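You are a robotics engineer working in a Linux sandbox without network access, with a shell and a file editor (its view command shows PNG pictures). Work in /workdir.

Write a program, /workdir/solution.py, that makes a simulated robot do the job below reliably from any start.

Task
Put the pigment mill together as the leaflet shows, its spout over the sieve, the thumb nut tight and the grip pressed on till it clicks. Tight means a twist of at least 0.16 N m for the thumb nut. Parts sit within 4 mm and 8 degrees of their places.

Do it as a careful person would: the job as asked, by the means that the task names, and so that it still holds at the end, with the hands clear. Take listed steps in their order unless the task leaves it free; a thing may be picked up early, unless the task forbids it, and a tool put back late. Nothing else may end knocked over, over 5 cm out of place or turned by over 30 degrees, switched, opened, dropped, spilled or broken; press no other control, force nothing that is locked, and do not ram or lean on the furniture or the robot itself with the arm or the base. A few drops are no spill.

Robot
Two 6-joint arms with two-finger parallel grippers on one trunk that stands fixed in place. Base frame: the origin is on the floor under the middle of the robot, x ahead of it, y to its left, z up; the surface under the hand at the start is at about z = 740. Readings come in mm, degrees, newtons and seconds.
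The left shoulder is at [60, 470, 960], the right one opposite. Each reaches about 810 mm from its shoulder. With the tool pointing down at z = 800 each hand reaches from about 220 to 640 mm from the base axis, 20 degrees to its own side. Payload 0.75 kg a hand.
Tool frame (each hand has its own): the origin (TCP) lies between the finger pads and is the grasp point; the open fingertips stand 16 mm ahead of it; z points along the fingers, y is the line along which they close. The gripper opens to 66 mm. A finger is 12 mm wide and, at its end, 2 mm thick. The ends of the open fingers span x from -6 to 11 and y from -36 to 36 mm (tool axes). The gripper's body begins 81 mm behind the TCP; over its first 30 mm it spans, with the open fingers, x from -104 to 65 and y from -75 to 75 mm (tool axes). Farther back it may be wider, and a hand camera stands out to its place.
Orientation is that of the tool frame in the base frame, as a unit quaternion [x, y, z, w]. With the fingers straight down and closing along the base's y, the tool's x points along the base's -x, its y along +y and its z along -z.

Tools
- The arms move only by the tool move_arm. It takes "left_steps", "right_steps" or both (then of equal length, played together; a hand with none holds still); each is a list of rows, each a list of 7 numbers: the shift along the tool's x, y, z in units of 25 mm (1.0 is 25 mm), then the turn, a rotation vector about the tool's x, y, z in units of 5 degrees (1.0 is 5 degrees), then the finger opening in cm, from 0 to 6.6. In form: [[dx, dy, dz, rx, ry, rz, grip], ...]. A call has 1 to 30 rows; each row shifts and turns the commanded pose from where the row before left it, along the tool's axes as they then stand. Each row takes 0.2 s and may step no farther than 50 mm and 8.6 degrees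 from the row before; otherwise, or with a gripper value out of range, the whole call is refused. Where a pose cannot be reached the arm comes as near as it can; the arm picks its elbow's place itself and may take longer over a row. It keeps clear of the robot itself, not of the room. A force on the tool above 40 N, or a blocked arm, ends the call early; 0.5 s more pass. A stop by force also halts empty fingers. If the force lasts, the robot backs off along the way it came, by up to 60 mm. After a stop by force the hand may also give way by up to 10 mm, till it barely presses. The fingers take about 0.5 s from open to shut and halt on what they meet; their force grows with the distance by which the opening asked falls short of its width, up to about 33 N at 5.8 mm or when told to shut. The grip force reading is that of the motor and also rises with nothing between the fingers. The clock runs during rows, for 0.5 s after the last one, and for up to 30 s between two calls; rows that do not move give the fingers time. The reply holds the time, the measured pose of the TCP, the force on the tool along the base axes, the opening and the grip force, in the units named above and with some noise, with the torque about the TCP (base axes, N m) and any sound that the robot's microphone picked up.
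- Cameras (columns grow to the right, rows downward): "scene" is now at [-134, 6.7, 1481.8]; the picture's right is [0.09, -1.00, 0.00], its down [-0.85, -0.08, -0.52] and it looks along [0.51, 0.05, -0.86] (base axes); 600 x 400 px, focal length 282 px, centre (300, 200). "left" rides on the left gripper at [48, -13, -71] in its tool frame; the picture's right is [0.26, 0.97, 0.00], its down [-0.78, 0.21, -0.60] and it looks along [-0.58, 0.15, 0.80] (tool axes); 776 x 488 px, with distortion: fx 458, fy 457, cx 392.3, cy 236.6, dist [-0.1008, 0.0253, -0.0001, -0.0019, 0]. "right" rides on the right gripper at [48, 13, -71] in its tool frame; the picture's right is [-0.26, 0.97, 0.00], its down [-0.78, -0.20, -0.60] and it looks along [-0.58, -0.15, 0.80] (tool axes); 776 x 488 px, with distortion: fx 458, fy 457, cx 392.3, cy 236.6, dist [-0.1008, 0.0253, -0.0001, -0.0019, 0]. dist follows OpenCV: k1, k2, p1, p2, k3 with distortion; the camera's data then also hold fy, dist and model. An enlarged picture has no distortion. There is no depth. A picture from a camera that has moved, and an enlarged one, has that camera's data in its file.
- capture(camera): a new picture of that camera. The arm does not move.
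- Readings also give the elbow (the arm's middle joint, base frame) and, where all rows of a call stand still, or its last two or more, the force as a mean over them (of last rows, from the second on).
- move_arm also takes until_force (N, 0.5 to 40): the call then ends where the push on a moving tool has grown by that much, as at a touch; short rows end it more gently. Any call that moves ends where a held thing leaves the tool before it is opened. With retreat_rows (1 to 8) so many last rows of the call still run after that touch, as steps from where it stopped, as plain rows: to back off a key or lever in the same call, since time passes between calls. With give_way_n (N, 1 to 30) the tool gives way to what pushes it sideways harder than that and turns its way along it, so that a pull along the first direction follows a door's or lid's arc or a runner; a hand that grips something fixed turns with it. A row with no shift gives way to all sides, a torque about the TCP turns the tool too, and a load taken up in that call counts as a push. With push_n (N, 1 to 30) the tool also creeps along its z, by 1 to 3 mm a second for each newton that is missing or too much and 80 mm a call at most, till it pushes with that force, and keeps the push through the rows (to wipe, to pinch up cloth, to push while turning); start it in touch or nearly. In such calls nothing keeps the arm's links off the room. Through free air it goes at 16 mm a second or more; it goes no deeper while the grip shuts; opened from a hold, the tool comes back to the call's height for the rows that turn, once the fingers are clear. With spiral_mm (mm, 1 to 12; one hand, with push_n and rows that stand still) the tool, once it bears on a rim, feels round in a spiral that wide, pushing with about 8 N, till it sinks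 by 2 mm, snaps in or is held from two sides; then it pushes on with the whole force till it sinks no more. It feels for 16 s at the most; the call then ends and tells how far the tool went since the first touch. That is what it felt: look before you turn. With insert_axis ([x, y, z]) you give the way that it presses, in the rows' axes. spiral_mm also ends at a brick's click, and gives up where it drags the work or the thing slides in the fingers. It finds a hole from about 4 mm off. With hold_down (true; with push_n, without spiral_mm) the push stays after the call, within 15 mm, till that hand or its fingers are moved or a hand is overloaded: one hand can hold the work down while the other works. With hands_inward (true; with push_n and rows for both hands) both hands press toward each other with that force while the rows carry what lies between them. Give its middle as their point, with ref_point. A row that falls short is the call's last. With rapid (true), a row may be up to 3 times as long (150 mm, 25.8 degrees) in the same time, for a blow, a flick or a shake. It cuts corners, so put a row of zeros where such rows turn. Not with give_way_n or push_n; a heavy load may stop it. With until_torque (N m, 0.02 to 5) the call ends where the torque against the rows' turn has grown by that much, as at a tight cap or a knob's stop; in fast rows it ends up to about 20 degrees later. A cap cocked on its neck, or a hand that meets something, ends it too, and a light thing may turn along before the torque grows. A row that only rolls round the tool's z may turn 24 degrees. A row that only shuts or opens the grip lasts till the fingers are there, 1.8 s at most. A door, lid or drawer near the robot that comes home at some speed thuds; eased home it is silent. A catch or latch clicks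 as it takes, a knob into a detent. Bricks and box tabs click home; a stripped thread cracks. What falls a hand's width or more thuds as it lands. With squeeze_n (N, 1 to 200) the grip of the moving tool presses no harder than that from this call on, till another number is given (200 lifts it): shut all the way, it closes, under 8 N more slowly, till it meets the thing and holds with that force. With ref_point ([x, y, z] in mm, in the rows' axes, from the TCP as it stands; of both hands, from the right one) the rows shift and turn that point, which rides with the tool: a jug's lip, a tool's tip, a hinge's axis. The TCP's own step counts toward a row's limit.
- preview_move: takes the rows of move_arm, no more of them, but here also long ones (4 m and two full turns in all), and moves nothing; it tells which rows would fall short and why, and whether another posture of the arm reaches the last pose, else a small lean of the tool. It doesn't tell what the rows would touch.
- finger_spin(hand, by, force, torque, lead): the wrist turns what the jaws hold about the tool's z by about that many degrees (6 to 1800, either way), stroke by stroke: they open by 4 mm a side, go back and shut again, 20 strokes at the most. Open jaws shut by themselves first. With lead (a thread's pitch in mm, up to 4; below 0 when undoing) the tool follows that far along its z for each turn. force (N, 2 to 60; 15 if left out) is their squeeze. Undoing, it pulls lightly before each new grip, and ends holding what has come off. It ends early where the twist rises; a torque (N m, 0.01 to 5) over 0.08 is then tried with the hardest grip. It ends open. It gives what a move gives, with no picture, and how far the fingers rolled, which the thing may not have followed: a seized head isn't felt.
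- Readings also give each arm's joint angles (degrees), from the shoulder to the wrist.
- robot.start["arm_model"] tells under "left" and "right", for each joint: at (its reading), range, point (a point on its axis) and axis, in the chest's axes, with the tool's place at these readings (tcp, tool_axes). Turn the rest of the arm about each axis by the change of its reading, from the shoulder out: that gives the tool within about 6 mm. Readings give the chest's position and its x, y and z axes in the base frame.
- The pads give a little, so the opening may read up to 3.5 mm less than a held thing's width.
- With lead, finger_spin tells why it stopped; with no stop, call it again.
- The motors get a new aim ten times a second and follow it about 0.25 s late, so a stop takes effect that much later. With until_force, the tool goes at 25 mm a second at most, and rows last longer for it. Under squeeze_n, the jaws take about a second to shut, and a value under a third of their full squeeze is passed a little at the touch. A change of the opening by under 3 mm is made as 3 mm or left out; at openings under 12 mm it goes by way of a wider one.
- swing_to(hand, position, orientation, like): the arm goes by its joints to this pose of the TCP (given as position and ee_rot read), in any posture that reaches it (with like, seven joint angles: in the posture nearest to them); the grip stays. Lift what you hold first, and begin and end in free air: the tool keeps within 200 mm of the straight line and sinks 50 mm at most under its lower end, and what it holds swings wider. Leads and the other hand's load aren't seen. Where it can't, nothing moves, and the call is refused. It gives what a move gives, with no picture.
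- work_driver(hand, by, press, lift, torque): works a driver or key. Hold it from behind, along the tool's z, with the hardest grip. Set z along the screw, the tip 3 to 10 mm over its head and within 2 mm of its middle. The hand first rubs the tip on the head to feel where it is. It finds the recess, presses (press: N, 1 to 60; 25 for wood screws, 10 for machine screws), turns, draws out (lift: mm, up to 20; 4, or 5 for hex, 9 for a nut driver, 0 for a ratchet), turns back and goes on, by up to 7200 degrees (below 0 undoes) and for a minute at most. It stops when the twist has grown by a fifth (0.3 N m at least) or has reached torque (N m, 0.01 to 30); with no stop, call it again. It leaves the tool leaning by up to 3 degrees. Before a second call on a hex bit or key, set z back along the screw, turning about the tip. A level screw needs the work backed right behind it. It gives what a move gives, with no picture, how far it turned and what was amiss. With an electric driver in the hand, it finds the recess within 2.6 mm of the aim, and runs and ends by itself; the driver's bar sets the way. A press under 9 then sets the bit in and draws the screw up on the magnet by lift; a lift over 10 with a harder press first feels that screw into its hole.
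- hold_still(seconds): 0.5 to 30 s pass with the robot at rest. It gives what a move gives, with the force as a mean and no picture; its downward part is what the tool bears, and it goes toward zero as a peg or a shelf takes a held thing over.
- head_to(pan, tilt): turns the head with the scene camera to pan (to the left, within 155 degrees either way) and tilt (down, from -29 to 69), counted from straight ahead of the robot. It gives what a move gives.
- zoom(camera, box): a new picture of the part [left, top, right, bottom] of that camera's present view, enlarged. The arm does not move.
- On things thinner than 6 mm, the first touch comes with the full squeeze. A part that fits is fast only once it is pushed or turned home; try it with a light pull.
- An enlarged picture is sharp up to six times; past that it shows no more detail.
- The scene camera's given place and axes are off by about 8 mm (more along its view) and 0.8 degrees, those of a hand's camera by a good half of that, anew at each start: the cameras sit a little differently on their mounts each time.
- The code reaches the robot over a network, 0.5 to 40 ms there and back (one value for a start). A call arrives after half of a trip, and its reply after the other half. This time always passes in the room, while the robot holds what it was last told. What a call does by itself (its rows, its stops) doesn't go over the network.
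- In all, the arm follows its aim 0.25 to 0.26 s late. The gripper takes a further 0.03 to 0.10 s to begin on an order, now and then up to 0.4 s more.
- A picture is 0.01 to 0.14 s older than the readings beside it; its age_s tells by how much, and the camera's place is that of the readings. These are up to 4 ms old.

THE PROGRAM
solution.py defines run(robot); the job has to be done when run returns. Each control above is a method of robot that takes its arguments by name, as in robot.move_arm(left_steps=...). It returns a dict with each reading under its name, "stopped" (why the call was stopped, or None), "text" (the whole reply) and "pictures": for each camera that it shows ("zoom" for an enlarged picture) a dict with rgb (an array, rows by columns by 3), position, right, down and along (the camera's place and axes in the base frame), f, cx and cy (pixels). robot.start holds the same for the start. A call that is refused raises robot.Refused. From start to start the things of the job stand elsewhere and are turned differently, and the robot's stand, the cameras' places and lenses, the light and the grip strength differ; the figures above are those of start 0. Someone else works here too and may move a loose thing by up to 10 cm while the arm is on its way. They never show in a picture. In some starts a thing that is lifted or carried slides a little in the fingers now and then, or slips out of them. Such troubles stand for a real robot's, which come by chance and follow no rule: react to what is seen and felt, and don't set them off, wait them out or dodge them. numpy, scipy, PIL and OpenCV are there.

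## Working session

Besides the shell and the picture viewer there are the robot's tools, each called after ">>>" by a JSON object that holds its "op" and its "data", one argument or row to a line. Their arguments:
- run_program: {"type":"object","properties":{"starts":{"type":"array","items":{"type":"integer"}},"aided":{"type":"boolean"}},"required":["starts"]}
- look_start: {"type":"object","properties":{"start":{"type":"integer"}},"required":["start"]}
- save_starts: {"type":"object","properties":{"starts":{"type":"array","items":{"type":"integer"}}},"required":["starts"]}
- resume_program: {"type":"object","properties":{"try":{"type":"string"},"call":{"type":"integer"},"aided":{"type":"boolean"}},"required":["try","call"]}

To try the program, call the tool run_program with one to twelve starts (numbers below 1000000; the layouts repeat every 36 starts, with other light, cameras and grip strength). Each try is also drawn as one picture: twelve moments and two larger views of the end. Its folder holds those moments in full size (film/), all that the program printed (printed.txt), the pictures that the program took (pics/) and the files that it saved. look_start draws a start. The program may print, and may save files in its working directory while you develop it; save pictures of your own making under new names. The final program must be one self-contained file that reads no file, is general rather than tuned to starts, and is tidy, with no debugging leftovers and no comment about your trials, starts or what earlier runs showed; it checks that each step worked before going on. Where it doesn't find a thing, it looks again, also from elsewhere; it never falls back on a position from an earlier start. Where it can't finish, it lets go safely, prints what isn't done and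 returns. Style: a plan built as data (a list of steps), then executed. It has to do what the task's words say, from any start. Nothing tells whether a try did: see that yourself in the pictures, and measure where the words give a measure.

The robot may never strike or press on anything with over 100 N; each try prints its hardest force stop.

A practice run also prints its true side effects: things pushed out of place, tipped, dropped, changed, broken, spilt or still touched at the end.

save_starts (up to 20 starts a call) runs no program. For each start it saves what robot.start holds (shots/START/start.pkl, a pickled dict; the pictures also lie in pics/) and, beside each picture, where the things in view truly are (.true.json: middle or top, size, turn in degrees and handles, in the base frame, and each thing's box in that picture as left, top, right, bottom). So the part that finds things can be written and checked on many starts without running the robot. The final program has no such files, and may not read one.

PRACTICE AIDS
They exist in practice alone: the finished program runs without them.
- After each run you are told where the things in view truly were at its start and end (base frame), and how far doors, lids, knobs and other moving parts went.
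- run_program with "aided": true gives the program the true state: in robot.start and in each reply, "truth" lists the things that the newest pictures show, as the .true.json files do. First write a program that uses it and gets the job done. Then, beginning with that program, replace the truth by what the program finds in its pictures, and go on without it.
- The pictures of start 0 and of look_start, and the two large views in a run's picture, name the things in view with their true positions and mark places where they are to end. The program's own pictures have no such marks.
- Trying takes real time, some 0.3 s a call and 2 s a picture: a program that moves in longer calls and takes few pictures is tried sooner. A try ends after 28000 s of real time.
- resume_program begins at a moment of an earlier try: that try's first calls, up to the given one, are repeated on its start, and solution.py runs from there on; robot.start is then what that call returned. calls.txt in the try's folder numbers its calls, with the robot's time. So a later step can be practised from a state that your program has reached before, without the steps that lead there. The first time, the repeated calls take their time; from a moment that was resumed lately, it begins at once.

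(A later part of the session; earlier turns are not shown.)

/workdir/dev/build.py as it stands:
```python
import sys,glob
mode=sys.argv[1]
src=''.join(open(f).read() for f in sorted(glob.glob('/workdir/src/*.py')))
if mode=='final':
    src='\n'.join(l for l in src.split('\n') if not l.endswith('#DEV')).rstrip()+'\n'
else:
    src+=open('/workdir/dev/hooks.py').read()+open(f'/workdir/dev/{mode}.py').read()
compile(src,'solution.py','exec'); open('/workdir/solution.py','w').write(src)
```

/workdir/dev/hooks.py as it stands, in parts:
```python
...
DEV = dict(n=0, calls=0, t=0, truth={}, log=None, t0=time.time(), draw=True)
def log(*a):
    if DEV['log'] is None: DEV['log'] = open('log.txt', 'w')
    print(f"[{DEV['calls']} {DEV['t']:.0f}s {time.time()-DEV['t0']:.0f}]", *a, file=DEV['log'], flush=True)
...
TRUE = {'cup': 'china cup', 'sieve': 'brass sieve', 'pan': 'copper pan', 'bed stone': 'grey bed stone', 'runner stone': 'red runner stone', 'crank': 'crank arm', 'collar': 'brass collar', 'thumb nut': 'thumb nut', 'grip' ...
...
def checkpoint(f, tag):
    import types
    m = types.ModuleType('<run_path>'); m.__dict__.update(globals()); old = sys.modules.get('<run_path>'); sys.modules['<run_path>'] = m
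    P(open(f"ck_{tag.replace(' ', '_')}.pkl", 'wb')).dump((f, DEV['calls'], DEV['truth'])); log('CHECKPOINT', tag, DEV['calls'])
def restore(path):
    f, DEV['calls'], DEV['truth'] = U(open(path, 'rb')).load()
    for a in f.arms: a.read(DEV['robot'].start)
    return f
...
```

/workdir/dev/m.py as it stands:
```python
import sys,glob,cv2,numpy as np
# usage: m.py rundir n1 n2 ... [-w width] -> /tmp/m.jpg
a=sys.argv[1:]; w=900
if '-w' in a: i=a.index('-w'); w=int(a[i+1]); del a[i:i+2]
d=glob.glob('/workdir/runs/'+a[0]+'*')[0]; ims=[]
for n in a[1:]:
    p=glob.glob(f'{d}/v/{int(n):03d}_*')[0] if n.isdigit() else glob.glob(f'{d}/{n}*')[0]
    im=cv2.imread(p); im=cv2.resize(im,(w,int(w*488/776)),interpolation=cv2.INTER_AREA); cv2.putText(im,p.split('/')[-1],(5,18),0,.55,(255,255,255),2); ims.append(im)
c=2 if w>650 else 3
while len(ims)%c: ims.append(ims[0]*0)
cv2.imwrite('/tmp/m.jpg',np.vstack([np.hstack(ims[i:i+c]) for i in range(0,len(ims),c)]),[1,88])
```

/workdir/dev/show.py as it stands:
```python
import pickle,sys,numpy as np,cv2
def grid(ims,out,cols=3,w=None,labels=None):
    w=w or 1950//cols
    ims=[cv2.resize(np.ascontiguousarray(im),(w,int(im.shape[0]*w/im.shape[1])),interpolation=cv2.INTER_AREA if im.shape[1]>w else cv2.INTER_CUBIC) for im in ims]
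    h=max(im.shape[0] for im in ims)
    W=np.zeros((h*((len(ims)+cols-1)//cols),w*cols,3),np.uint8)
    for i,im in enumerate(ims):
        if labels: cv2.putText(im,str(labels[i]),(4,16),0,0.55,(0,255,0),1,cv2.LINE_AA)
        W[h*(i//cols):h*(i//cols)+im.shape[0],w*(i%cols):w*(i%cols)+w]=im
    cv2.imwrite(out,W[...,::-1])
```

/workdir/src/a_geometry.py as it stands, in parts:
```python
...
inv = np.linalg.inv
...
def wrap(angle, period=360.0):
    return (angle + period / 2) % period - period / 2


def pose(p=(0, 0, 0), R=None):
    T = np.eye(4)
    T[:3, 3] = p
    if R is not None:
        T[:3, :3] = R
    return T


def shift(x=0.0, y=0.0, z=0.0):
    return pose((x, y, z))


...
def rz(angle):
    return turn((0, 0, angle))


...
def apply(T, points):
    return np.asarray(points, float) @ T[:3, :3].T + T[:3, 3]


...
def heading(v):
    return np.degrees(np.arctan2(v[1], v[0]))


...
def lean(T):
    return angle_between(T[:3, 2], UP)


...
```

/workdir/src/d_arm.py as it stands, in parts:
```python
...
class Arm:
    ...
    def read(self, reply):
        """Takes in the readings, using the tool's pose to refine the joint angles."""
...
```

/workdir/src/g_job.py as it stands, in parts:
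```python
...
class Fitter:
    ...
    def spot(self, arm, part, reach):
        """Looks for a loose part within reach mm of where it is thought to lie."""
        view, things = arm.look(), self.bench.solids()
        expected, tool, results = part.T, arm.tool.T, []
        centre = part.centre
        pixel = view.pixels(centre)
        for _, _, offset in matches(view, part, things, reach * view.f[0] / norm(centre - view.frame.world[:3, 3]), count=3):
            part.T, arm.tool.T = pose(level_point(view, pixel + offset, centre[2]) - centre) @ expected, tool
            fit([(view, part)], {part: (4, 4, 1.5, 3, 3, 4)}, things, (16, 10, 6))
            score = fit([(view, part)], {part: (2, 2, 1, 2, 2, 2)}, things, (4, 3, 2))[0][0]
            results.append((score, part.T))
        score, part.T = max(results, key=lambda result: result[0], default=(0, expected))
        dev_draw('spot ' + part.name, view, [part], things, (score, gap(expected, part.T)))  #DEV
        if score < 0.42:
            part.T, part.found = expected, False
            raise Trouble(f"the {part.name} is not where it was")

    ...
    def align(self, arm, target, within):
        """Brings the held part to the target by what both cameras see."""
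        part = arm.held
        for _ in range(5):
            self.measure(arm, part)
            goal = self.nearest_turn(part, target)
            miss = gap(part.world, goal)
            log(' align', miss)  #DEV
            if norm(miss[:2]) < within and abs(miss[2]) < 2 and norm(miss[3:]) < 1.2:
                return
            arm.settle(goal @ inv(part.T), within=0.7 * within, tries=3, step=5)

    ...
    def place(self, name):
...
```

View /tmp/m.jpg

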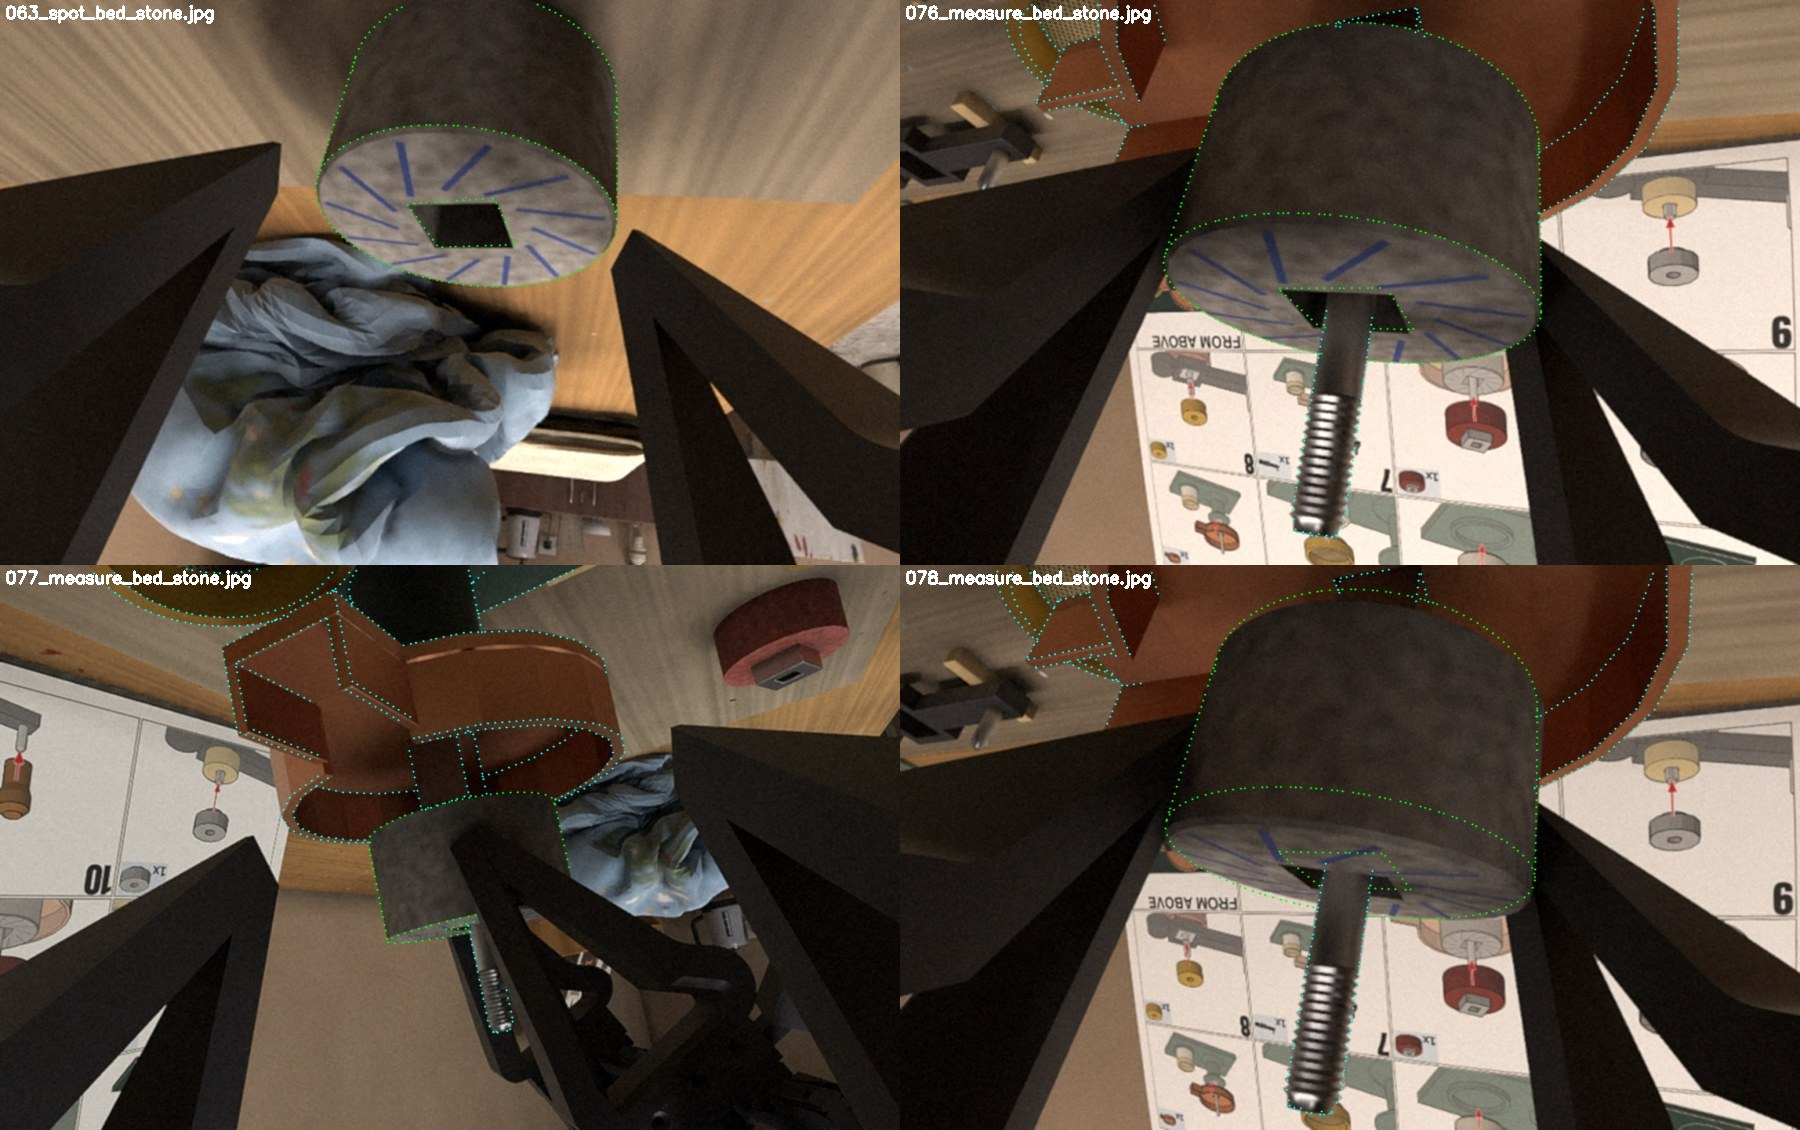

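```bash
cd /workdir && grep -v "settle\|calib\|found" runs/016_start15/log.txt | sed -n '/route bed/,$p' | cut -c1-200 | grep -v "lower [3-9]\|measure" | head -32; grep "found bed" runs/016_start1[35]/log.txt;  n=$(ls runs/016_start15/v | grep spot_bed | head -1 | cut -c1-3); m=$(ls runs/016_start15/v | tail -2 | head -1 | cut -c1-3); python3 dev/m.py 016_start15 $((10#$n+1)) $((10#$n+2)) $((10#$n+10)) $m
```

```text
[221 317s 359] route bed stone 0.94 [(np.float64(0.94), 'left')] [array([392.68, 299.87, 750.03]), array([495.65,  47.17, 827.9 ])]
[221 317s 359]  grasp left z [ 0.29  0.41 -0.86] -> [ 0.36 -0.35 -0.87] q [ 45.8   27.27 119.61 -40.56  44.75 132.51] [46.66 36.22 81.53 -0.66 29.32  1.89]
[224 329s 368] #68 spot bed stone 0.65 [-2.69 -1.4   3.42  0.4   0.3   2.05]
[226 331s 370] #69 spot bed stone 0.62 [ 0.28  0.27  0.04  0.02 -0.12  4.21]
[229 335s 375] width 57.3
[231 338s 379] #70 hand bed stone 0.69 [ 0.37 -0.06  0.49 -0.31 -0.37 -0.68]
[232 345s 385] watch 2.89 hidden 0.25 sight [ 0.11  0.97 -0.24] dist 210.0
[234 351s 390] #71 hand bed stone 0.66 [ 0.05 -0.    0.2  -0.64  0.19 -1.24]
[236 351s 392]  align [ 1.44 -0.6  -3.55 -0.36 -1.04 -2.01]
[241 355s 398]  align [ 0.53 -0.71  1.85 -0.34 -0.21 -0.05]
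[247 363s 406]   lower 23.1 [-1.36  0.23 -3.98  0.26  0.48  0.04]
[248 364s 407]   lower 15.1 [-0.13  0.87 -4.23  0.49  0.25 -0.18]
[250 366s 409]   lower 0 [-1.   -0.65 -2.47 -0.12  0.58  0.1 ]
[252 366s 411]  align [ 1.27  0.65  1.05 -0.4  -0.79 -0.85]
[257 370s 416]  align [-0.36  0.52  0.65 -0.02  0.06 -0.2 ]
[261 373s 420]  align [-0.22  0.39  0.01  0.08  0.07 -0.11]
[262 375s 422]   lower 25.6 [-0.24  0.44 -1.01  0.23  0.26  0.31]
[263 376s 424]   lower 22.6 [ 0.31 -0.29  1.31  0.02  0.19  0.14]
[264 377s 426]   lower 19.6 [ 0.38 -0.39  4.23 -0.04  0.16  0.15]
[265 379s 429]   lower 11.6 [ 2.23 -2.37 11.62 -0.77 -0.5   0.22]
[265 379s 429] height 21.719226783869203
[268 380s 432]  align [-2.98  2.94 -0.42 -0.68  0.16 -0.31]
[273 384s 441]  align [ 1.21 -3.46  0.37 -6.04 -4.72 -1.24]
[278 389s 450]  align [ 0.73 -0.73  2.57  0.07 -0.05 -0.51]
[283 393s 457]  align [-0.89 -1.14 -0.82 -0.28  0.02 -0.7 ]
[288 397s 465]  align [-1.63  0.98 -2.57  0.45  0.29 -0.28]
[292 402s 476]   lower 23.3 [ 0.29 -0.57  1.42 -0.09 -0.21  0.17]
[293 403s 479]   lower 20.3 [ 0.63 -0.74  4.19 -0.4  -0.24  0.12]
[294 405s 482]   lower 17.3 [ 1.11 -0.86  6.64 -0.69 -0.54  0.12]
[294 405s 482] height 22.466033178035673
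[297 406s 486]  align [-0.31 -1.45 -1.39 -2.07 -1.8  -0.41]
[302 410s 493]  align [ 1.85 -0.1   1.56 -0.33 -0.04 -0.63]
runs/016_start13/log.txt:[15 12s 17] found bed stone 0.82 [402.24 368.75 766.76] 0.0
runs/016_start15/log.txt:[22 11s 17] found bed stone 0.77 [392.56 299.89 765.43] 0.0
```

View /tmp/m.jpg

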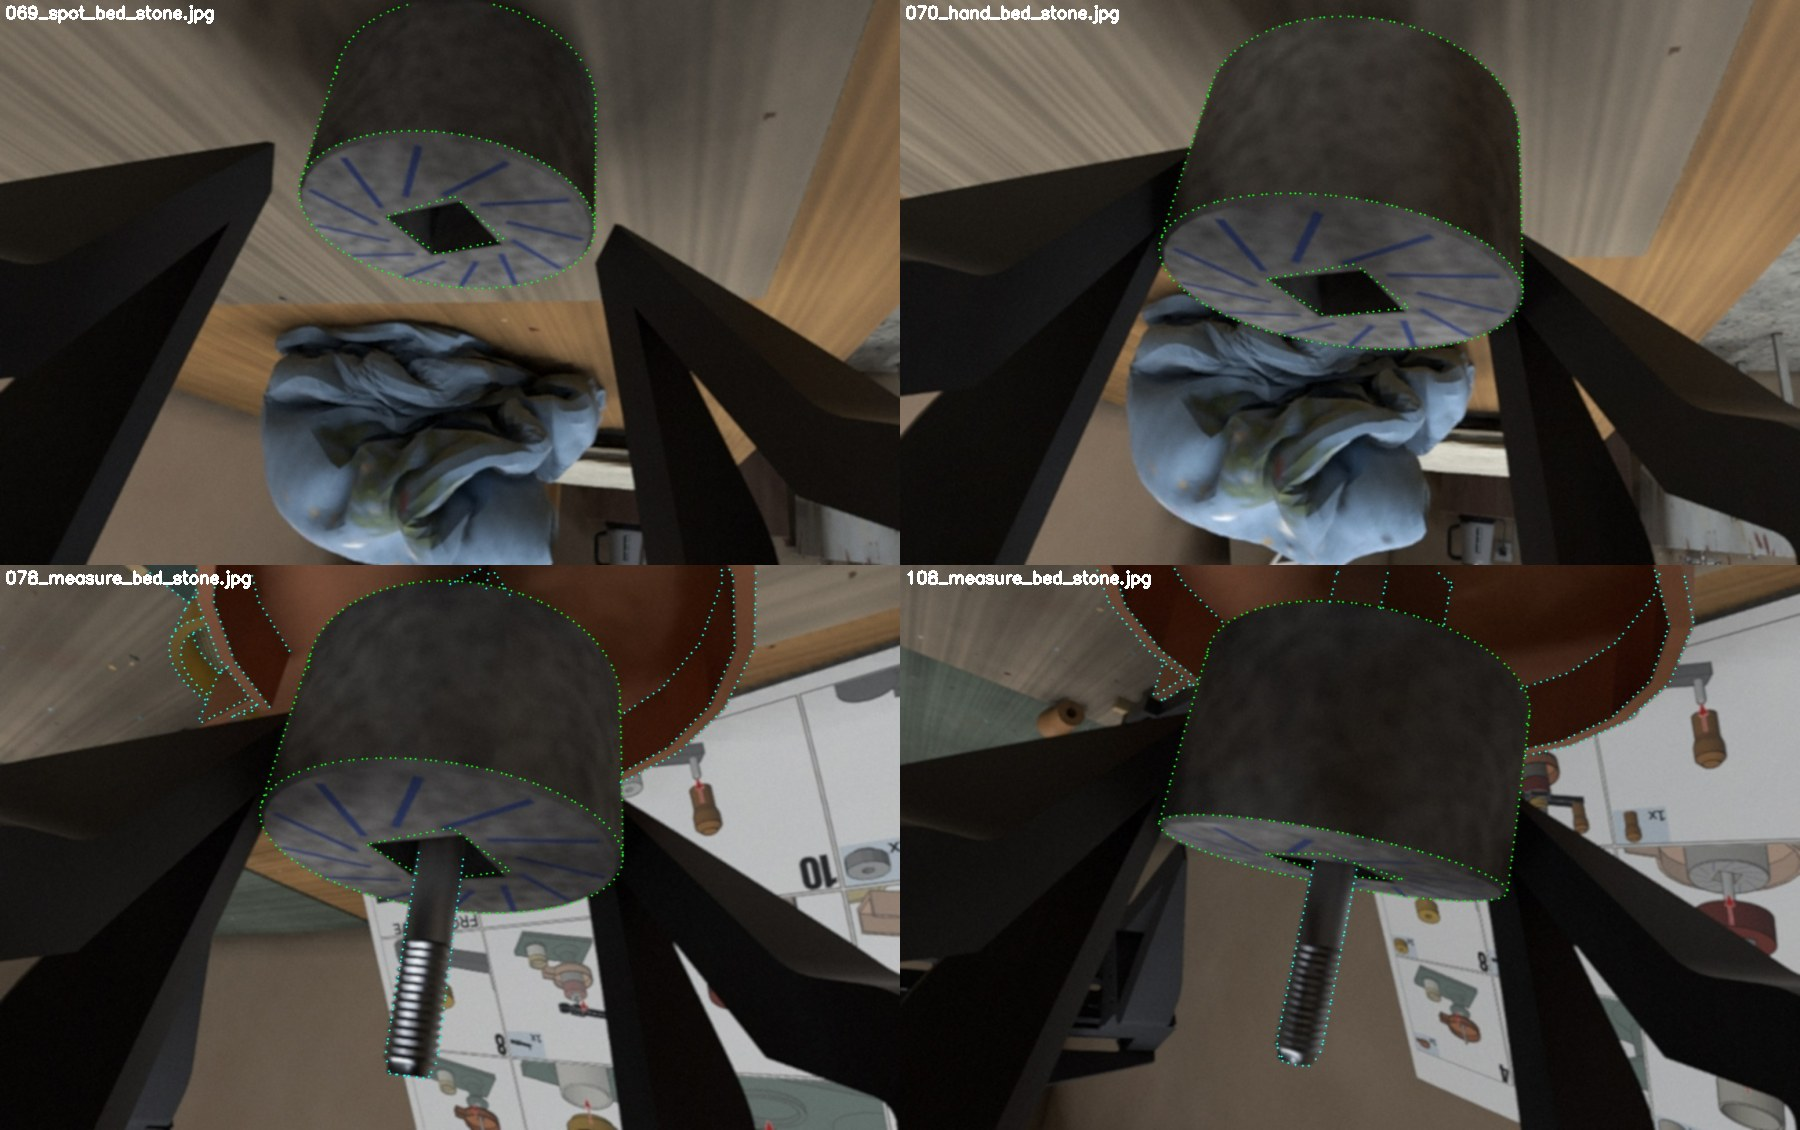

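```bash
cd /workdir && cat >> dev/hooks.py <<'E'
def dev_truth(f, part):
    T = DEV['truth']; t = T.get(TRUE[part.name])
    if t is None or 'mill stand' not in T: return ''
    s = T['mill stand']; S = pose(s['centre']) @ rz(s['yaw']) @ shift(-40, 0, -83)
    c = part.shape.corners; mine = inv(f.bench.stand.world) @ part.world
    return f"true {apply(inv(S), t['centre'])} yaw {wrap(t['yaw'] - s['yaw'], part.symmetry or 360):.0f} tilt {t['tilt']} | mine {apply(mine, (c.min(0) + c.max(0)) / 2)} yaw {wrap(heading(mine[:3, 0]), part.symmetry or 360):.1f} tilt {lean(mine):.1f}"
E
python3 - <<'E'
def sub(p,a,b):
    s=open(p).read(); assert a in s,(p,a); open(p,'w').write(s.replace(a,b))
g='/workdir/src/g_job.py'
sub(g,"log(' align', miss)  #DEV","log(' align', miss, dev_truth(self, part))  #DEV")
sub(g,"        if score < 0.42:","        log('  ', dev_truth(self, part))  #DEV\n        if score < 0.42:")
E
cat > dev/r.py <<'E'
def body(robot):
    f=restore('/workdir/runs/016_start15/ck_pan.pkl')
    for n in ['bed stone']:
        f.place(n); checkpoint(f,n)
E
grep CHECK runs/016_start1[58]/log.txt; python3 dev/build.py r;  grep -v "settle\|calib\|found" runs/016_start18/log.txt | sed -n '/route bed/,$p' | cut -c1-200 | grep -v "lower\|measure" | head -80
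```

```text
runs/016_start15/log.txt:[62 100s 96] CHECKPOINT ready 62
runs/016_start15/log.txt:[108 161s 174] CHECKPOINT cup 108
runs/016_start15/log.txt:[156 228s 250] CHECKPOINT sieve 156
runs/016_start15/log.txt:[221 317s 358] CHECKPOINT pan 221
runs/016_start18/log.txt:[55 91s 88] CHECKPOINT ready 55
runs/016_start18/log.txt:[100 152s 164] CHECKPOINT cup 100
runs/016_start18/log.txt:[128 202s 216] CHECKPOINT sieve 128
runs/016_start18/log.txt:[201 297s 330] CHECKPOINT pan 201
runs/016_start18/log.txt:[296 402s 478] CHECKPOINT bed stone 296
runs/016_start18/log.txt:[350 480s 594] CHECKPOINT runner stone 350
runs/016_start18/log.txt:[409 554s 707] CHECKPOINT crank 409
runs/016_start18/log.txt:[454 624s 815] CHECKPOINT collar 454
runs/016_start18/log.txt:[494 683s 909] CHECKPOINT thumb nut 494
[201 297s 331] route bed stone 1.21 [(np.float64(1.21), 'left')] [array([403.23, 406.85, 751.63]), array([525.38,  43.74, 827.9 ])]
[201 297s 331]  grasp left z [ 0.4   0.45 -0.79] -> [ 0.53 -0.3  -0.79] q [ 30.2   24.87 129.98 -68.22  40.97 139.49] [ 45.19  42.7   72.75 -19.43  30.73  30.44]
[204 309s 340] #64 spot bed stone 0.78 [ 0.25 -0.33  1.96  0.56 -0.43  1.59]
[206 310s 343] #65 spot bed stone 0.72 [ 0.55 -0.6   0.58  0.02  0.06  1.11]
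[209 315s 348] width 57.1
[211 317s 352] #66 hand bed stone 0.77 [-0.47  0.08  1.51  3.68 -0.29  5.1 ]
[212 324s 359] watch 2.19 hidden 0.17 sight [ 0.36  0.9  -0.24] dist 210.0
[214 330s 364] #67 hand bed stone 0.7 [0.04 0.05 0.08 0.75 0.12 1.06]
[216 330s 367]  align [ 1.74 -0.13 -2.73 -0.43 -1.02  1.79]
[221 334s 373]  align [ 2.11 -2.    6.72 -0.71 -0.87  0.52]
[226 338s 378]  align [ 0.42  2.27  2.64  0.05 -0.44  0.52]
[231 342s 383]  align [ 0.61 -1.    1.26 -0.27 -0.31 -0.3 ]
[242 354s 394]  align [ 1.26  1.03 -0.43 -0.04 -0.07  0.23]
[247 358s 400]  align [ 0.85 -1.12  0.68  0.02 -0.43  0.04]
[252 362s 406]  align [ 0.26 -0.97  0.69 -0.32 -0.1   0.1 ]
[256 364s 410]  align [ 0.03 -0.41 -0.05 -0.13  0.04  0.08]
[260 370s 418] height 20.858931614543962
[263 371s 423]  align [-0.65  1.52  2.08 -2.71 -7.36  0.31]
[266 374s 427]  align [-0.42  0.48 -0.27  0.17  0.24  0.14]
[269 375s 430]  align [ 0.17  0.22 -0.12  0.17  0.07  0.52]
[273 380s 438] height 19.419574604515788
[276 382s 442]  align [ 0.    0.84 -1.45 -1.99 -4.64  0.14]
[281 386s 448]  align [ 1.56  0.85  2.   -0.33 -0.48  0.41]
[286 390s 454]  align [ 0.57  0.16  1.21  0.38 -0.49 -0.58]
[292 398s 471] height 2.2422196032777038
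[296 402s 478] SEATED bed stone [  0.17   0.08  -0.22  -0.89  -0.29 179.68]
[296 402s 478] CHECKPOINT bed stone 296
[296 402s 480] route runner stone 1.21 [(np.float64(1.21), 'left')] [array([447.  , 316.95, 751.  ]), array([525.38,  43.74, 859.1 ])]
[296 402s 480]  grasp left z [-0.38 -0.47 -0.8 ] -> [ 0.59 -0.15 -0.79] q [ 7.09 44.1  89.03 33.15 72.93 40.95] [  48.99   42.42   68.24  -30.82   42.77 -126.33]
[299 414s 497] #98 spot runner stone 0.87 [ 0.13  0.07  1.93 -0.52  0.57  0.34]
[301 416s 511] #99 spot runner stone 0.76 [-0.05  0.39  0.14  0.03 -0.34 -0.19]
[304 421s 514] width 57.3
[306 423s 517] #100 hand runner stone 0.67 [ 0.05  0.14  1.63 -0.32  0.14 -0.41]
[308 436s 528] watch 2.29 hidden 0.0 sight [ 0.89  0.39 -0.24] dist 330.0
[310 442s 534] #101 hand runner stone 0.69 [-0.05 -0.05 -0.02  0.16 -0.28  0.1 ]
[312 442s 537]  align [  1.94   1.54 -17.42  -0.52  -0.7   -0.14]
[317 447s 542]  align [-1.26 -0.34 -0.91 -0.06  0.28  0.01]
[322 451s 547]  align [-0.55 -0.94  0.93 -0.49  0.01  0.09]
[327 455s 553]  align [ 0.87 -0.98  1.34 -0.42 -0.2   0.17]
[332 459s 558]  align [-0.43 -0.3   3.06 -0.51 -0.08  0.01]
[346 476s 588] height 0.4083019301991726
[350 480s 594] SEATED runner stone [ 0.8  -0.19  0.05 -0.13 -0.05 90.31]
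[350 480s 594] CHECKPOINT runner stone 350
[350 480s 594] route crank 7.2 [(np.float64(7.2), 'right')] [array([ 593.43, -266.46,  760.76]), array([525.38,  43.74, 883.  ])]
[350 480s 594]  grasp right z [-0.01  0.8  -0.6 ] -> [-0.    0.79 -0.61] q [   5.96   58.27   66.33   53.61   67.6  -114.23] [ 38.9   57.74  41.54  44.49  55.41 -70.24]
[354 495s 605] #114 spot crank 0.7 [-1.35 -1.96  1.55 -1.15  0.38 -0.79]
[356 497s 607] #115 spot crank 0.68 [ 0.34 -0.05  0.49  0.45 -0.37 -0.07]
[359 502s 610] width 37.5
[361 504s 614] #116 hand crank 0.62 [ 0.05 -0.01  0.75 -0.29 -0.33  0.09]
[362 510s 619] watch 2.76 hidden 0.25 sight [ 0.84 -0.36 -0.4 ] dist 210.0
[364 516s 625] #117 hand crank 0.61 [ 0.01  0.03 -0.09  0.03 -0.02 -0.13]
[366 516s 628]  align [ 1.79  0.49 -3.08  0.44 -1.1  -0.25]
[371 521s 635]  align [ 1.67 -0.08 -1.69  0.12 -0.38 -0.03]
[378 527s 646]  align [ 1.35  1.86  2.39  0.38 -0.19  0.32]
[383 531s 658]  align [-0.1   0.58  2.63  0.16 -0.37  0.2 ]
[388 535s 665]  align [-0.08  0.48  3.59  0.24 -0.17 -0.19]
[393 539s 677]  align [-0.05  1.5   3.1   0.75  0.06  0.02]
[398 543s 684]  align [-0.97  2.02  2.81  0.22 -0.05 -0.04]
[405 551s 702] height 0.2969960933983202
[409 554s 707] SEATED crank [-0.14  0.72 -0.17 -0.09  0.26  0.35]
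[409 554s 707] CHECKPOINT crank 409
[409 554s 708] route collar 1.29 [(np.float64(1.29), 'left')] [array([523.07, 380.04, 751.48]), array([525.38,  43.74, 895.  ])]
[409 554s 708]  grasp left z [ 0.39  0.44 -0.81] -> [ 0.16 -0.59 -0.79] q [ 26.    38.41 101.59 -55.16  44.83 -62.27] [ 35.    40.36  65.24  31.71  49.2  124.86]
[412 566s 718] #134 spot collar 0.88 [-0.75  0.67  0.89  1.19 -1.9   0.01]
[414 568s 721] #135 spot collar 0.84 [-0.31 -0.11  0.1   0.07  0.25 -0.  ]
[417 572s 726] width 31.8
[419 575s 731] #136 hand collar 0.79 [ 0.23  0.74 -0.45 -2.33 -0.27 -1.82]
[421 589s 751] watch 3.56 hidden 0.25 sight [ 0.89  0.39 -0.24] dist 210.0
[423 595s 760] #137 hand collar 0.78 [ 0.1  -0.05 -0.17  0.08 -0.03  0.03]
[425 595s 762]  align [ -3.33   1.78 -16.63  -1.79   2.05  -0.  ]
[430 600s 771]  align [-0.29 -0.91 -1.   -0.3   0.04 -0.  ]
[435 604s 779]  align [ 0.74  0.02  1.33 -0.04 -0.2  -0.  ]
[440 608s 785]  align [ 0.68  0.28 -0.57  0.14 -0.29 -0.  ]
[444 611s 791]  align [-0.36 -0.16 -0.14  0.02  0.15  0.  ]
[450 620s 808] height 0.18095179091972113
[454 624s 815] SEATED collar [  0.87  -0.    -0.16  -0.62   0.74 -14.56]
[454 624s 815] CHECKPOINT collar 454
[454 624s 816] route thumb nut 2.55 [(np.float64(2.55), 'right')] [array([ 375.7 , -212.55,  751.42]), array([525.38,  43.74, 909.  ])]
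[454 624s 816]  grasp right z [-0.52  0.5  -0.69] -> [ 0.5   0.5  -0.71] q [  22.46   43.55   96.06   37.81   69.9  -138.32] [ 51.    44.65  57.71 -12.07  32.74  10.99]
[458 638s 828] #150 spot thumb nut 0.84 [-1.33 -0.71  0.83 -0.82 -0.82 -0.14]
```

>>> {"op": "resume_program", "data": {
  "try": "runs/016_start15",
  "call": 221,
  "aided": true
}}

```text
start 15: the program ran to its end; ended at 351 s after 14 calls; force stops 0; side effects: mill bed is still touched; picture: runs/017_start15/film.png
truly, at the start (base frame, mm): china cup middle [454.0, -272.0, 769.0], turned -76.0 degrees; brass sieve middle [442.0, -177.0, 762.0], turned 40.0 degrees; copper pan middle [565.0, 352.0, 763.0], turned 70.0 degrees; grey bed stone middle [371.0, 292.0, 768.0], turned -170.0 degrees; red runner stone middle [546.0, 186.0, 769.0], turned 177.0 degrees; crank arm middle [539.0, -253.0, 780.0], turned -90.0 degrees; brass collar middle [458.0, 190.0, 759.0], turned -15.0 degrees; thumb nut middle [342.0, 17.0, 760.0], turned -16.0 degrees; wooden grip middle [487.0, -384.0, 765.0], turned 82.0 degrees; mill stand middle [474.0, 0.0, 835.0], turned -90.0 degrees; mill work board middle [444.0, 5.0, 751.0], turned -90.0 degrees; mill leaflet middle [733.0, 8.0, 873.0], turned -84.0 degrees; blue work t-shirt middle [482.0, 552.0, 784.0], its own corners (two of the hem, then the upper outer ends) [[576.0, 560.0, 744.0], [472.0, 533.0, 742.0], [563.0, 681.0, 752.0], [551.0, 493.0, 741.0]], the middle of its top edge [372.0, 584.0, 744.0], 12% lying open
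truly, at the end (base frame, mm): china cup middle [473.0, -48.0, 781.0], turned 103.0 degrees; brass sieve middle [474.0, -48.0, 801.0], turned -44.0 degrees; copper pan middle [475.0, 26.0, 833.0], turned -90.0 degrees; grey bed stone middle [472.0, 40.0, 948.0], turned 83.0 degrees; red runner stone middle [546.0, 186.0, 769.0], turned 177.0 degrees; crank arm middle [539.0, -254.0, 780.0], turned -90.0 degrees; brass collar middle [458.0, 190.0, 759.0], turned -16.0 degrees; thumb nut middle [342.0, 17.0, 760.0], turned -16.0 degrees; wooden grip middle [493.0, -385.0, 765.0], turned 3.0 degrees; mill stand middle [474.0, 0.0, 835.0], turned -90.0 degrees; mill work board middle [444.0, 5.0, 751.0], turned -90.0 degrees; mill leaflet middle [733.0, 8.0, 873.0], turned -84.0 degrees
^^^
  File "solution.py", line 1413, in close_up
    wide = View(self.link.robot.start["pictures"][arm.name], arm.camera)
                ~~~~~~~~~~~~~~~~~~~~~~~~~~~~~~~~~^^^^^^^^^^
KeyError: 'right'
```

```bash
cd /workdir && grep -v "settle\|calib\|found" runs/017*/log.txt | cut -c1-200 | grep -v "lower \|measure" | head -24; python3 - <<'E'
import cv2,glob,numpy as np
d=glob.glob('/workdir/runs/017*')[0]
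a=cv2.imread(sorted(glob.glob(d+'/v/*spot*'))[1])[150:550,480:1080]; b=cv2.imread(sorted(glob.glob(d+'/v/*hand*'))[0])[250:650,420:1020]
cv2.imwrite('/tmp/m.jpg',cv2.resize(np.hstack([a,b]),None,fx=1.6,fy=1.6,interpolation=cv2.INTER_CUBIC))
E
```

```text
[221 0s 323] route bed stone 0.94 [(np.float64(0.94), 'left')] [array([392.68, 299.87, 750.03]), array([495.65,  47.17, 827.9 ])]
[221 0s 323]  grasp left z [ 0.29  0.41 -0.86] -> [ 0.36 -0.35 -0.87] q [ 45.8   27.27 119.61 -40.56  44.75 132.51] [46.66 36.22 81.53 -0.66 29.32  1.89]
[224 328s 333] #1 spot bed stone 0.65 [-2.67 -1.43  3.41  0.38  0.29  1.6 ]
[224 328s 333]    true [-252. -103.   16.] yaw 10 tilt 0 | mine [-251.67 -104.56   16.83] yaw 11.5 tilt 0.3
[226 330s 335] #2 spot bed stone 0.61 [ 0.18  0.27  0.07  0.1  -0.12  4.12]
[226 330s 335]    true [-252. -103.   16.] yaw 10 tilt 0 | mine [-251.91 -104.4    16.9 ] yaw 15.6 tilt 0.5
[229 335s 340] width 57.0
[231 337s 345] #3 hand bed stone 0.71 [ 0.46 -0.12 -0.08 -0.23 -0.49 -0.79]
[232 345s 353] watch 2.89 hidden 0.25 sight [ 0.11  0.97 -0.24] dist 210.0
[234 350s 359] #4 hand bed stone 0.66 [ 0.08 -0.01  0.16 -0.34  0.18 -0.77]
[235 350s 361] Traceback (most recent call last):
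  File "solution.py", line 1576, in main
    try: body(robot)
         ~~~~^^^^^^^
  File "solution.py", line 1589, in body
    f.place(n); checkpoint(f,n)
    ~~~~~~~^^^
  File "solution.py", line 1510, in place
    arm = self.bring(part)
  File "solution.py", line 1503, in bring
    self.thread_on(arm, target)
    ~~~~~~~~~~~~~~^^^^^^^^^^^^^
  File "solution.py", line 1482, in thread_on
    self.align(arm, lifted(seat, part.clear + 10), 2.0)
```

View /tmp/m.jpg

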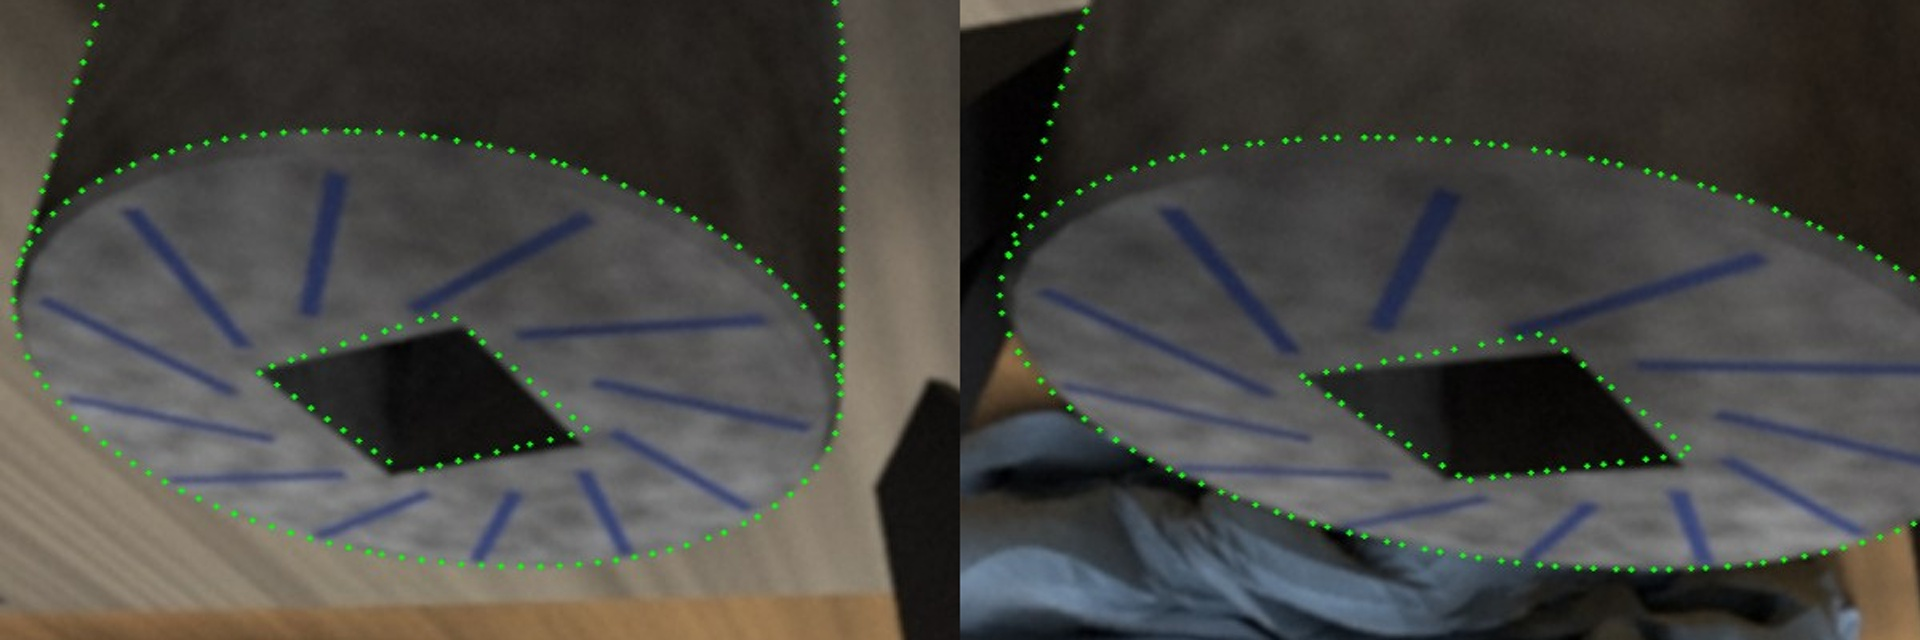

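```bash
cd /workdir && sed -n '/route thumb/,$p' runs/016_start18/log.txt| grep -v settle | cut -c1-250; ls runs/016_start18/v | tail -4; sed -n '/^def bundle/,/^def [a-z]*(/p' dev/lib.py | head -70; python3 dev/m.py 016_start18 152 162 163 164 165 166 -w 640
```

```text
[454 624s 816] route thumb nut 2.55 [(np.float64(2.55), 'right')] [array([ 375.7 , -212.55,  751.42]), array([525.38,  43.74, 909.  ])]
[454 624s 816]  grasp right z [-0.52  0.5  -0.69] -> [ 0.5   0.5  -0.71] q [  22.46   43.55   96.06   37.81   69.9  -138.32] [ 51.    44.65  57.71 -12.07  32.74  10.99]
[458 638s 828] #150 spot thumb nut 0.84 [-1.33 -0.71  0.83 -0.82 -0.82 -0.14]
[460 640s 830] #151 spot thumb nut 0.82 [ 0.46 -0.1   0.51  0.07 -0.2  -0.52]
[463 644s 835] width 29.8
[465 647s 839] #152 hand thumb nut 0.7 [-0.17 -0.13  0.69 -2.06 -0.32 -1.81]
[467 656s 853] watch 2.51 hidden 0.17 sight [ 0.11 -0.97 -0.24] dist 210.0
[469 662s 861] #153 hand thumb nut 0.76 [ 0.07 -0.04  0.16 -0.57  0.41 -0.64]
[471 662s 863] #154 measure thumb nut [0.76 0.61 0.19 0.17 0.   0.   0.   0.   0.   0.73 0.   0.34 0.   0.56 0.83 0.62 0.74 0.69] [ 2.77  0.12 -0.12  0.08  0.04 -0.17] [ 3.98 -2.06 -2.57 -0.58  0.76 -0.53] [ 0.01 -0.03 -0.01  0.76  0.01  0.69]
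[471 662s 863]  align [  2.32  -0.4  -11.29   0.7   -1.14  -0.  ]
[476 667s 874] #156 measure thumb nut [0.76 0.63 0.18 0.18 0.   0.   0.   0.   0.   0.77 0.   0.38 0.   0.54 0.78 0.63 0.72 0.7 ] [-0.02 -0.01 -0.14 -0.17  0.25 -0.01] [-0.17 -0.12 -0.27 -0.04  0.08  0.1 ] [ 0.09  0.03 -0.23  0.2  -0.05  0.23]
[476 667s 875]  align [ 1.39  1.34  2.66  0.42 -0.75  0.  ]
[481 670s 883] #158 measure thumb nut [0.75 0.59 0.21 0.22 0.   0.   0.   0.   0.   0.77 0.   0.36 0.   0.54 0.84 0.59 0.71 0.69] [0.24 0.2  0.15 0.09 0.06 0.01] [0.13 0.18 0.01 0.03 0.09 0.02] [ 0.01 -0.03 -0.   -0.21  0.03 -0.23]
[481 670s 883]  align [ 0.48 -0.46 -1.75  0.01 -0.1  -0.  ]
[486 674s 892] #160 measure thumb nut [0.75 0.58 0.26 0.2  0.   0.   0.   0.   0.   0.77 0.   0.39 0.   0.53 0.81 0.6  0.71 0.68] [-0.04 -0.12  0.06  0.04  0.05  0.02] [-0.25 -0.04  0.33 -0.01 -0.03  0.05] [ 0.02  0.   -0.03  0.05  0.02 -0.01]
[486 674s 892]  align [-0.21 -0.26 -1.74 -0.25  0.03 -0.  ]
[487 676s 894]   lower 13.2 [-0.21 -1.33 -1.64 -0.06  0.09 -0.09]
[488 677s 897]   lower 10.2 [-0.19 -0.6   1.56  0.21  0.12 -0.2 ]
[489 678s 900]   lower 7.2 [ 0.04  0.26  4.42  0.11 -0.63  0.02]
[490 679s 904]   lower 0 [ 0.98  1.71 11.51  1.15 -1.15  0.21]
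[490 679s 904] height 10.2130821762388
[494 683s 909] #162 measure thumb nut [0.69 0.58 0.17 0.08 0.   0.   0.   0.   0.   0.78 0.   0.43 0.   0.55 0.79 0.62 0.79 0.67] [-0.54 -0.39  0.27 -0.04 -0.04  0.07] [-0.03 -0.08  0.12  0.06 -0.07  0.06] [-0.4   0.6  -0.46 -8.07 -0.04  0.22]
[494 683s 909] SEATED thumb nut [   0.95    2.72    9.75   -2.93   -7.96 -119.72]
[494 683s 909] CHECKPOINT thumb nut 494
160_measure_thumb_nut.jpg
161_measure_thumb_nut.jpg
162_measure_thumb_nut.jpg
163_measure_thumb_nut.jpg
def bundle(items,P,free,reaches=(6,4,3,2,2),sig=2.0,most=500,spacing=4,verbose=True):
    """items: (view, body, others); bodies have .make(P)->Shape"""
    loose=[]
    for v,b,o in items:
        for f in v.frame.chain()+b.chain():
            if f.spread is not None and f not in loose: loose.append(f)
    n=6*len(loose); m=len(free); P0=dict(P)
    stiff=np.r_[np.concatenate([f.spread for f in loose]+[[]]),np.full(m,sig)]**-2.
    for reach in reaches:
        cache={}
        def shp(mk,k=None):
            if (mk,k) not in cache: cache[mk,k]=mk(P if k is None else {**P,k:P[k]+0.1})
            return cache[mk,k]
        for v,b,o in items:
            for x in [b,*o]:
                if hasattr(x,'make'): x.shape=shp(x.make)
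        terms=[]
        for v,b,o in items:
            own,px,nm,w=outline(v,b,o,spacing,most)
            if len(own)<4: terms.append(None); continue
            pts=apply(b.world,own)
            slope=np.stack([((v.pixels(pts+0.01*d)-px)*nm).sum(1) for d in np.eye(3)],1)*100
            idx=[];cols=[]
            for i,f in enumerate(loose):
                sg=(f in b.chain())-(f in v.frame.chain())
                if sg:
                    ax=np.eye(3) if f.parent is None else f.parent.world[:3,:3]
                    cols.append(sg*np.c_[slope@ax,np.radians(np.cross(pts-f.world[:3,3],slope))@ax]); idx+=range(6*i,6*i+6)
            if hasattr(b,'make'):
                eye=apply(inv(b.world),v.frame.world[:3,3])
                E0,T0,_=b.shape.edges(eye); t0=T0[cKDTree(E0).query(own)[1]]
                for j,k in enumerate(free):
                    E,T,_=shp(b.make,k).edges(eye)
                    if E.shape==E0.shape and np.allclose(E,E0): continue
                    dd,ii=cKDTree(np.c_[E,T*3]).query(np.c_[own,t0*3])
                    d=E[ii]-own; d-=T[ii]*(d*T[ii]).sum(1)[:,None]
                    # curvature correction for circles
                    d=np.where((dd<0.6)[:,None],d,0)
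                    cols.append(((d@b.world[:3,:3].T)*slope).sum(1)[:,None]/0.1); idx.append(n+j)
            terms.append((np.array(idx),np.hstack(cols),w,*edge_peaks(v,px,nm,reach)))
        drift=np.r_[np.concatenate([gap(f.expected,f.T) for f in loose]+[[]]),[P[k]-P0[k] for k in free]]
        step=np.zeros(n+m)
        for width in np.geomspace(0.6*reach,max(0.2*reach,0.55),7):
            H,g,sc=np.diag(stiff),-stiff*drift,[]
            for t in terms:
                if t is None: sc.append(0); continue
                idx,J,w,pl,st=t
                miss=pl-(J@step[idx])[:,None]; pull=st**2*np.exp(-.5*(miss/width)**2)
                tr=w[:,None]*pull/(pull.sum(1,keepdims=True)+.15)/(1+width**2)
                H[np.ix_(idx,idx)]+=J.T@(J*tr.sum(1)[:,None]); g[idx]+=J.T@(tr*pl).sum(1)
                sc.append((st*np.exp(-.5*miss**2)).max(1)@w/w.sum())
            step=np.linalg.solve(H,g)
        sd=np.sqrt(np.diag(inv(H)))
        for i,f in enumerate(loose): f.T=nudge(f.T,step[6*i:6*i+6]); f.doubt=sd[6*i:6*i+6]
        for j,k in enumerate(free): P[k]+=step[n+j]
    if verbose: print('score',np.mean(sc).round(3),np.min(sc).round(2),' '.join(f'{k}={P[k]:.2f}({sd[n+j]:.2f})' for j,k in enumerate(free)))
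    for v,b,o in items:
        if hasattr(b,'make'): b.shape=b.make(P)
    return np.array(sc)
def toolpose(r,h): return pose(r[h+'_position'],Rotation.from_quat(r[h+'_ee_rot']).as_matrix())Traceback (most recent call last):
  File "/workdir/dev/m.py", line 7, in <module>
    p=glob.glob(f'{d}/v/{int(n):03d}_*')[0] if n.isdigit() else glob.glob(f'{d}/{n}*')[0]
      ~~~~~~~~~~~~~~~~~~~~~~~~~~~~~~~~~~^^^
IndexError: list index out of range
```

```bash
cd /workdir && python3 dev/m.py 016_start18 160 161 162 163
```

```text
(no output)
```

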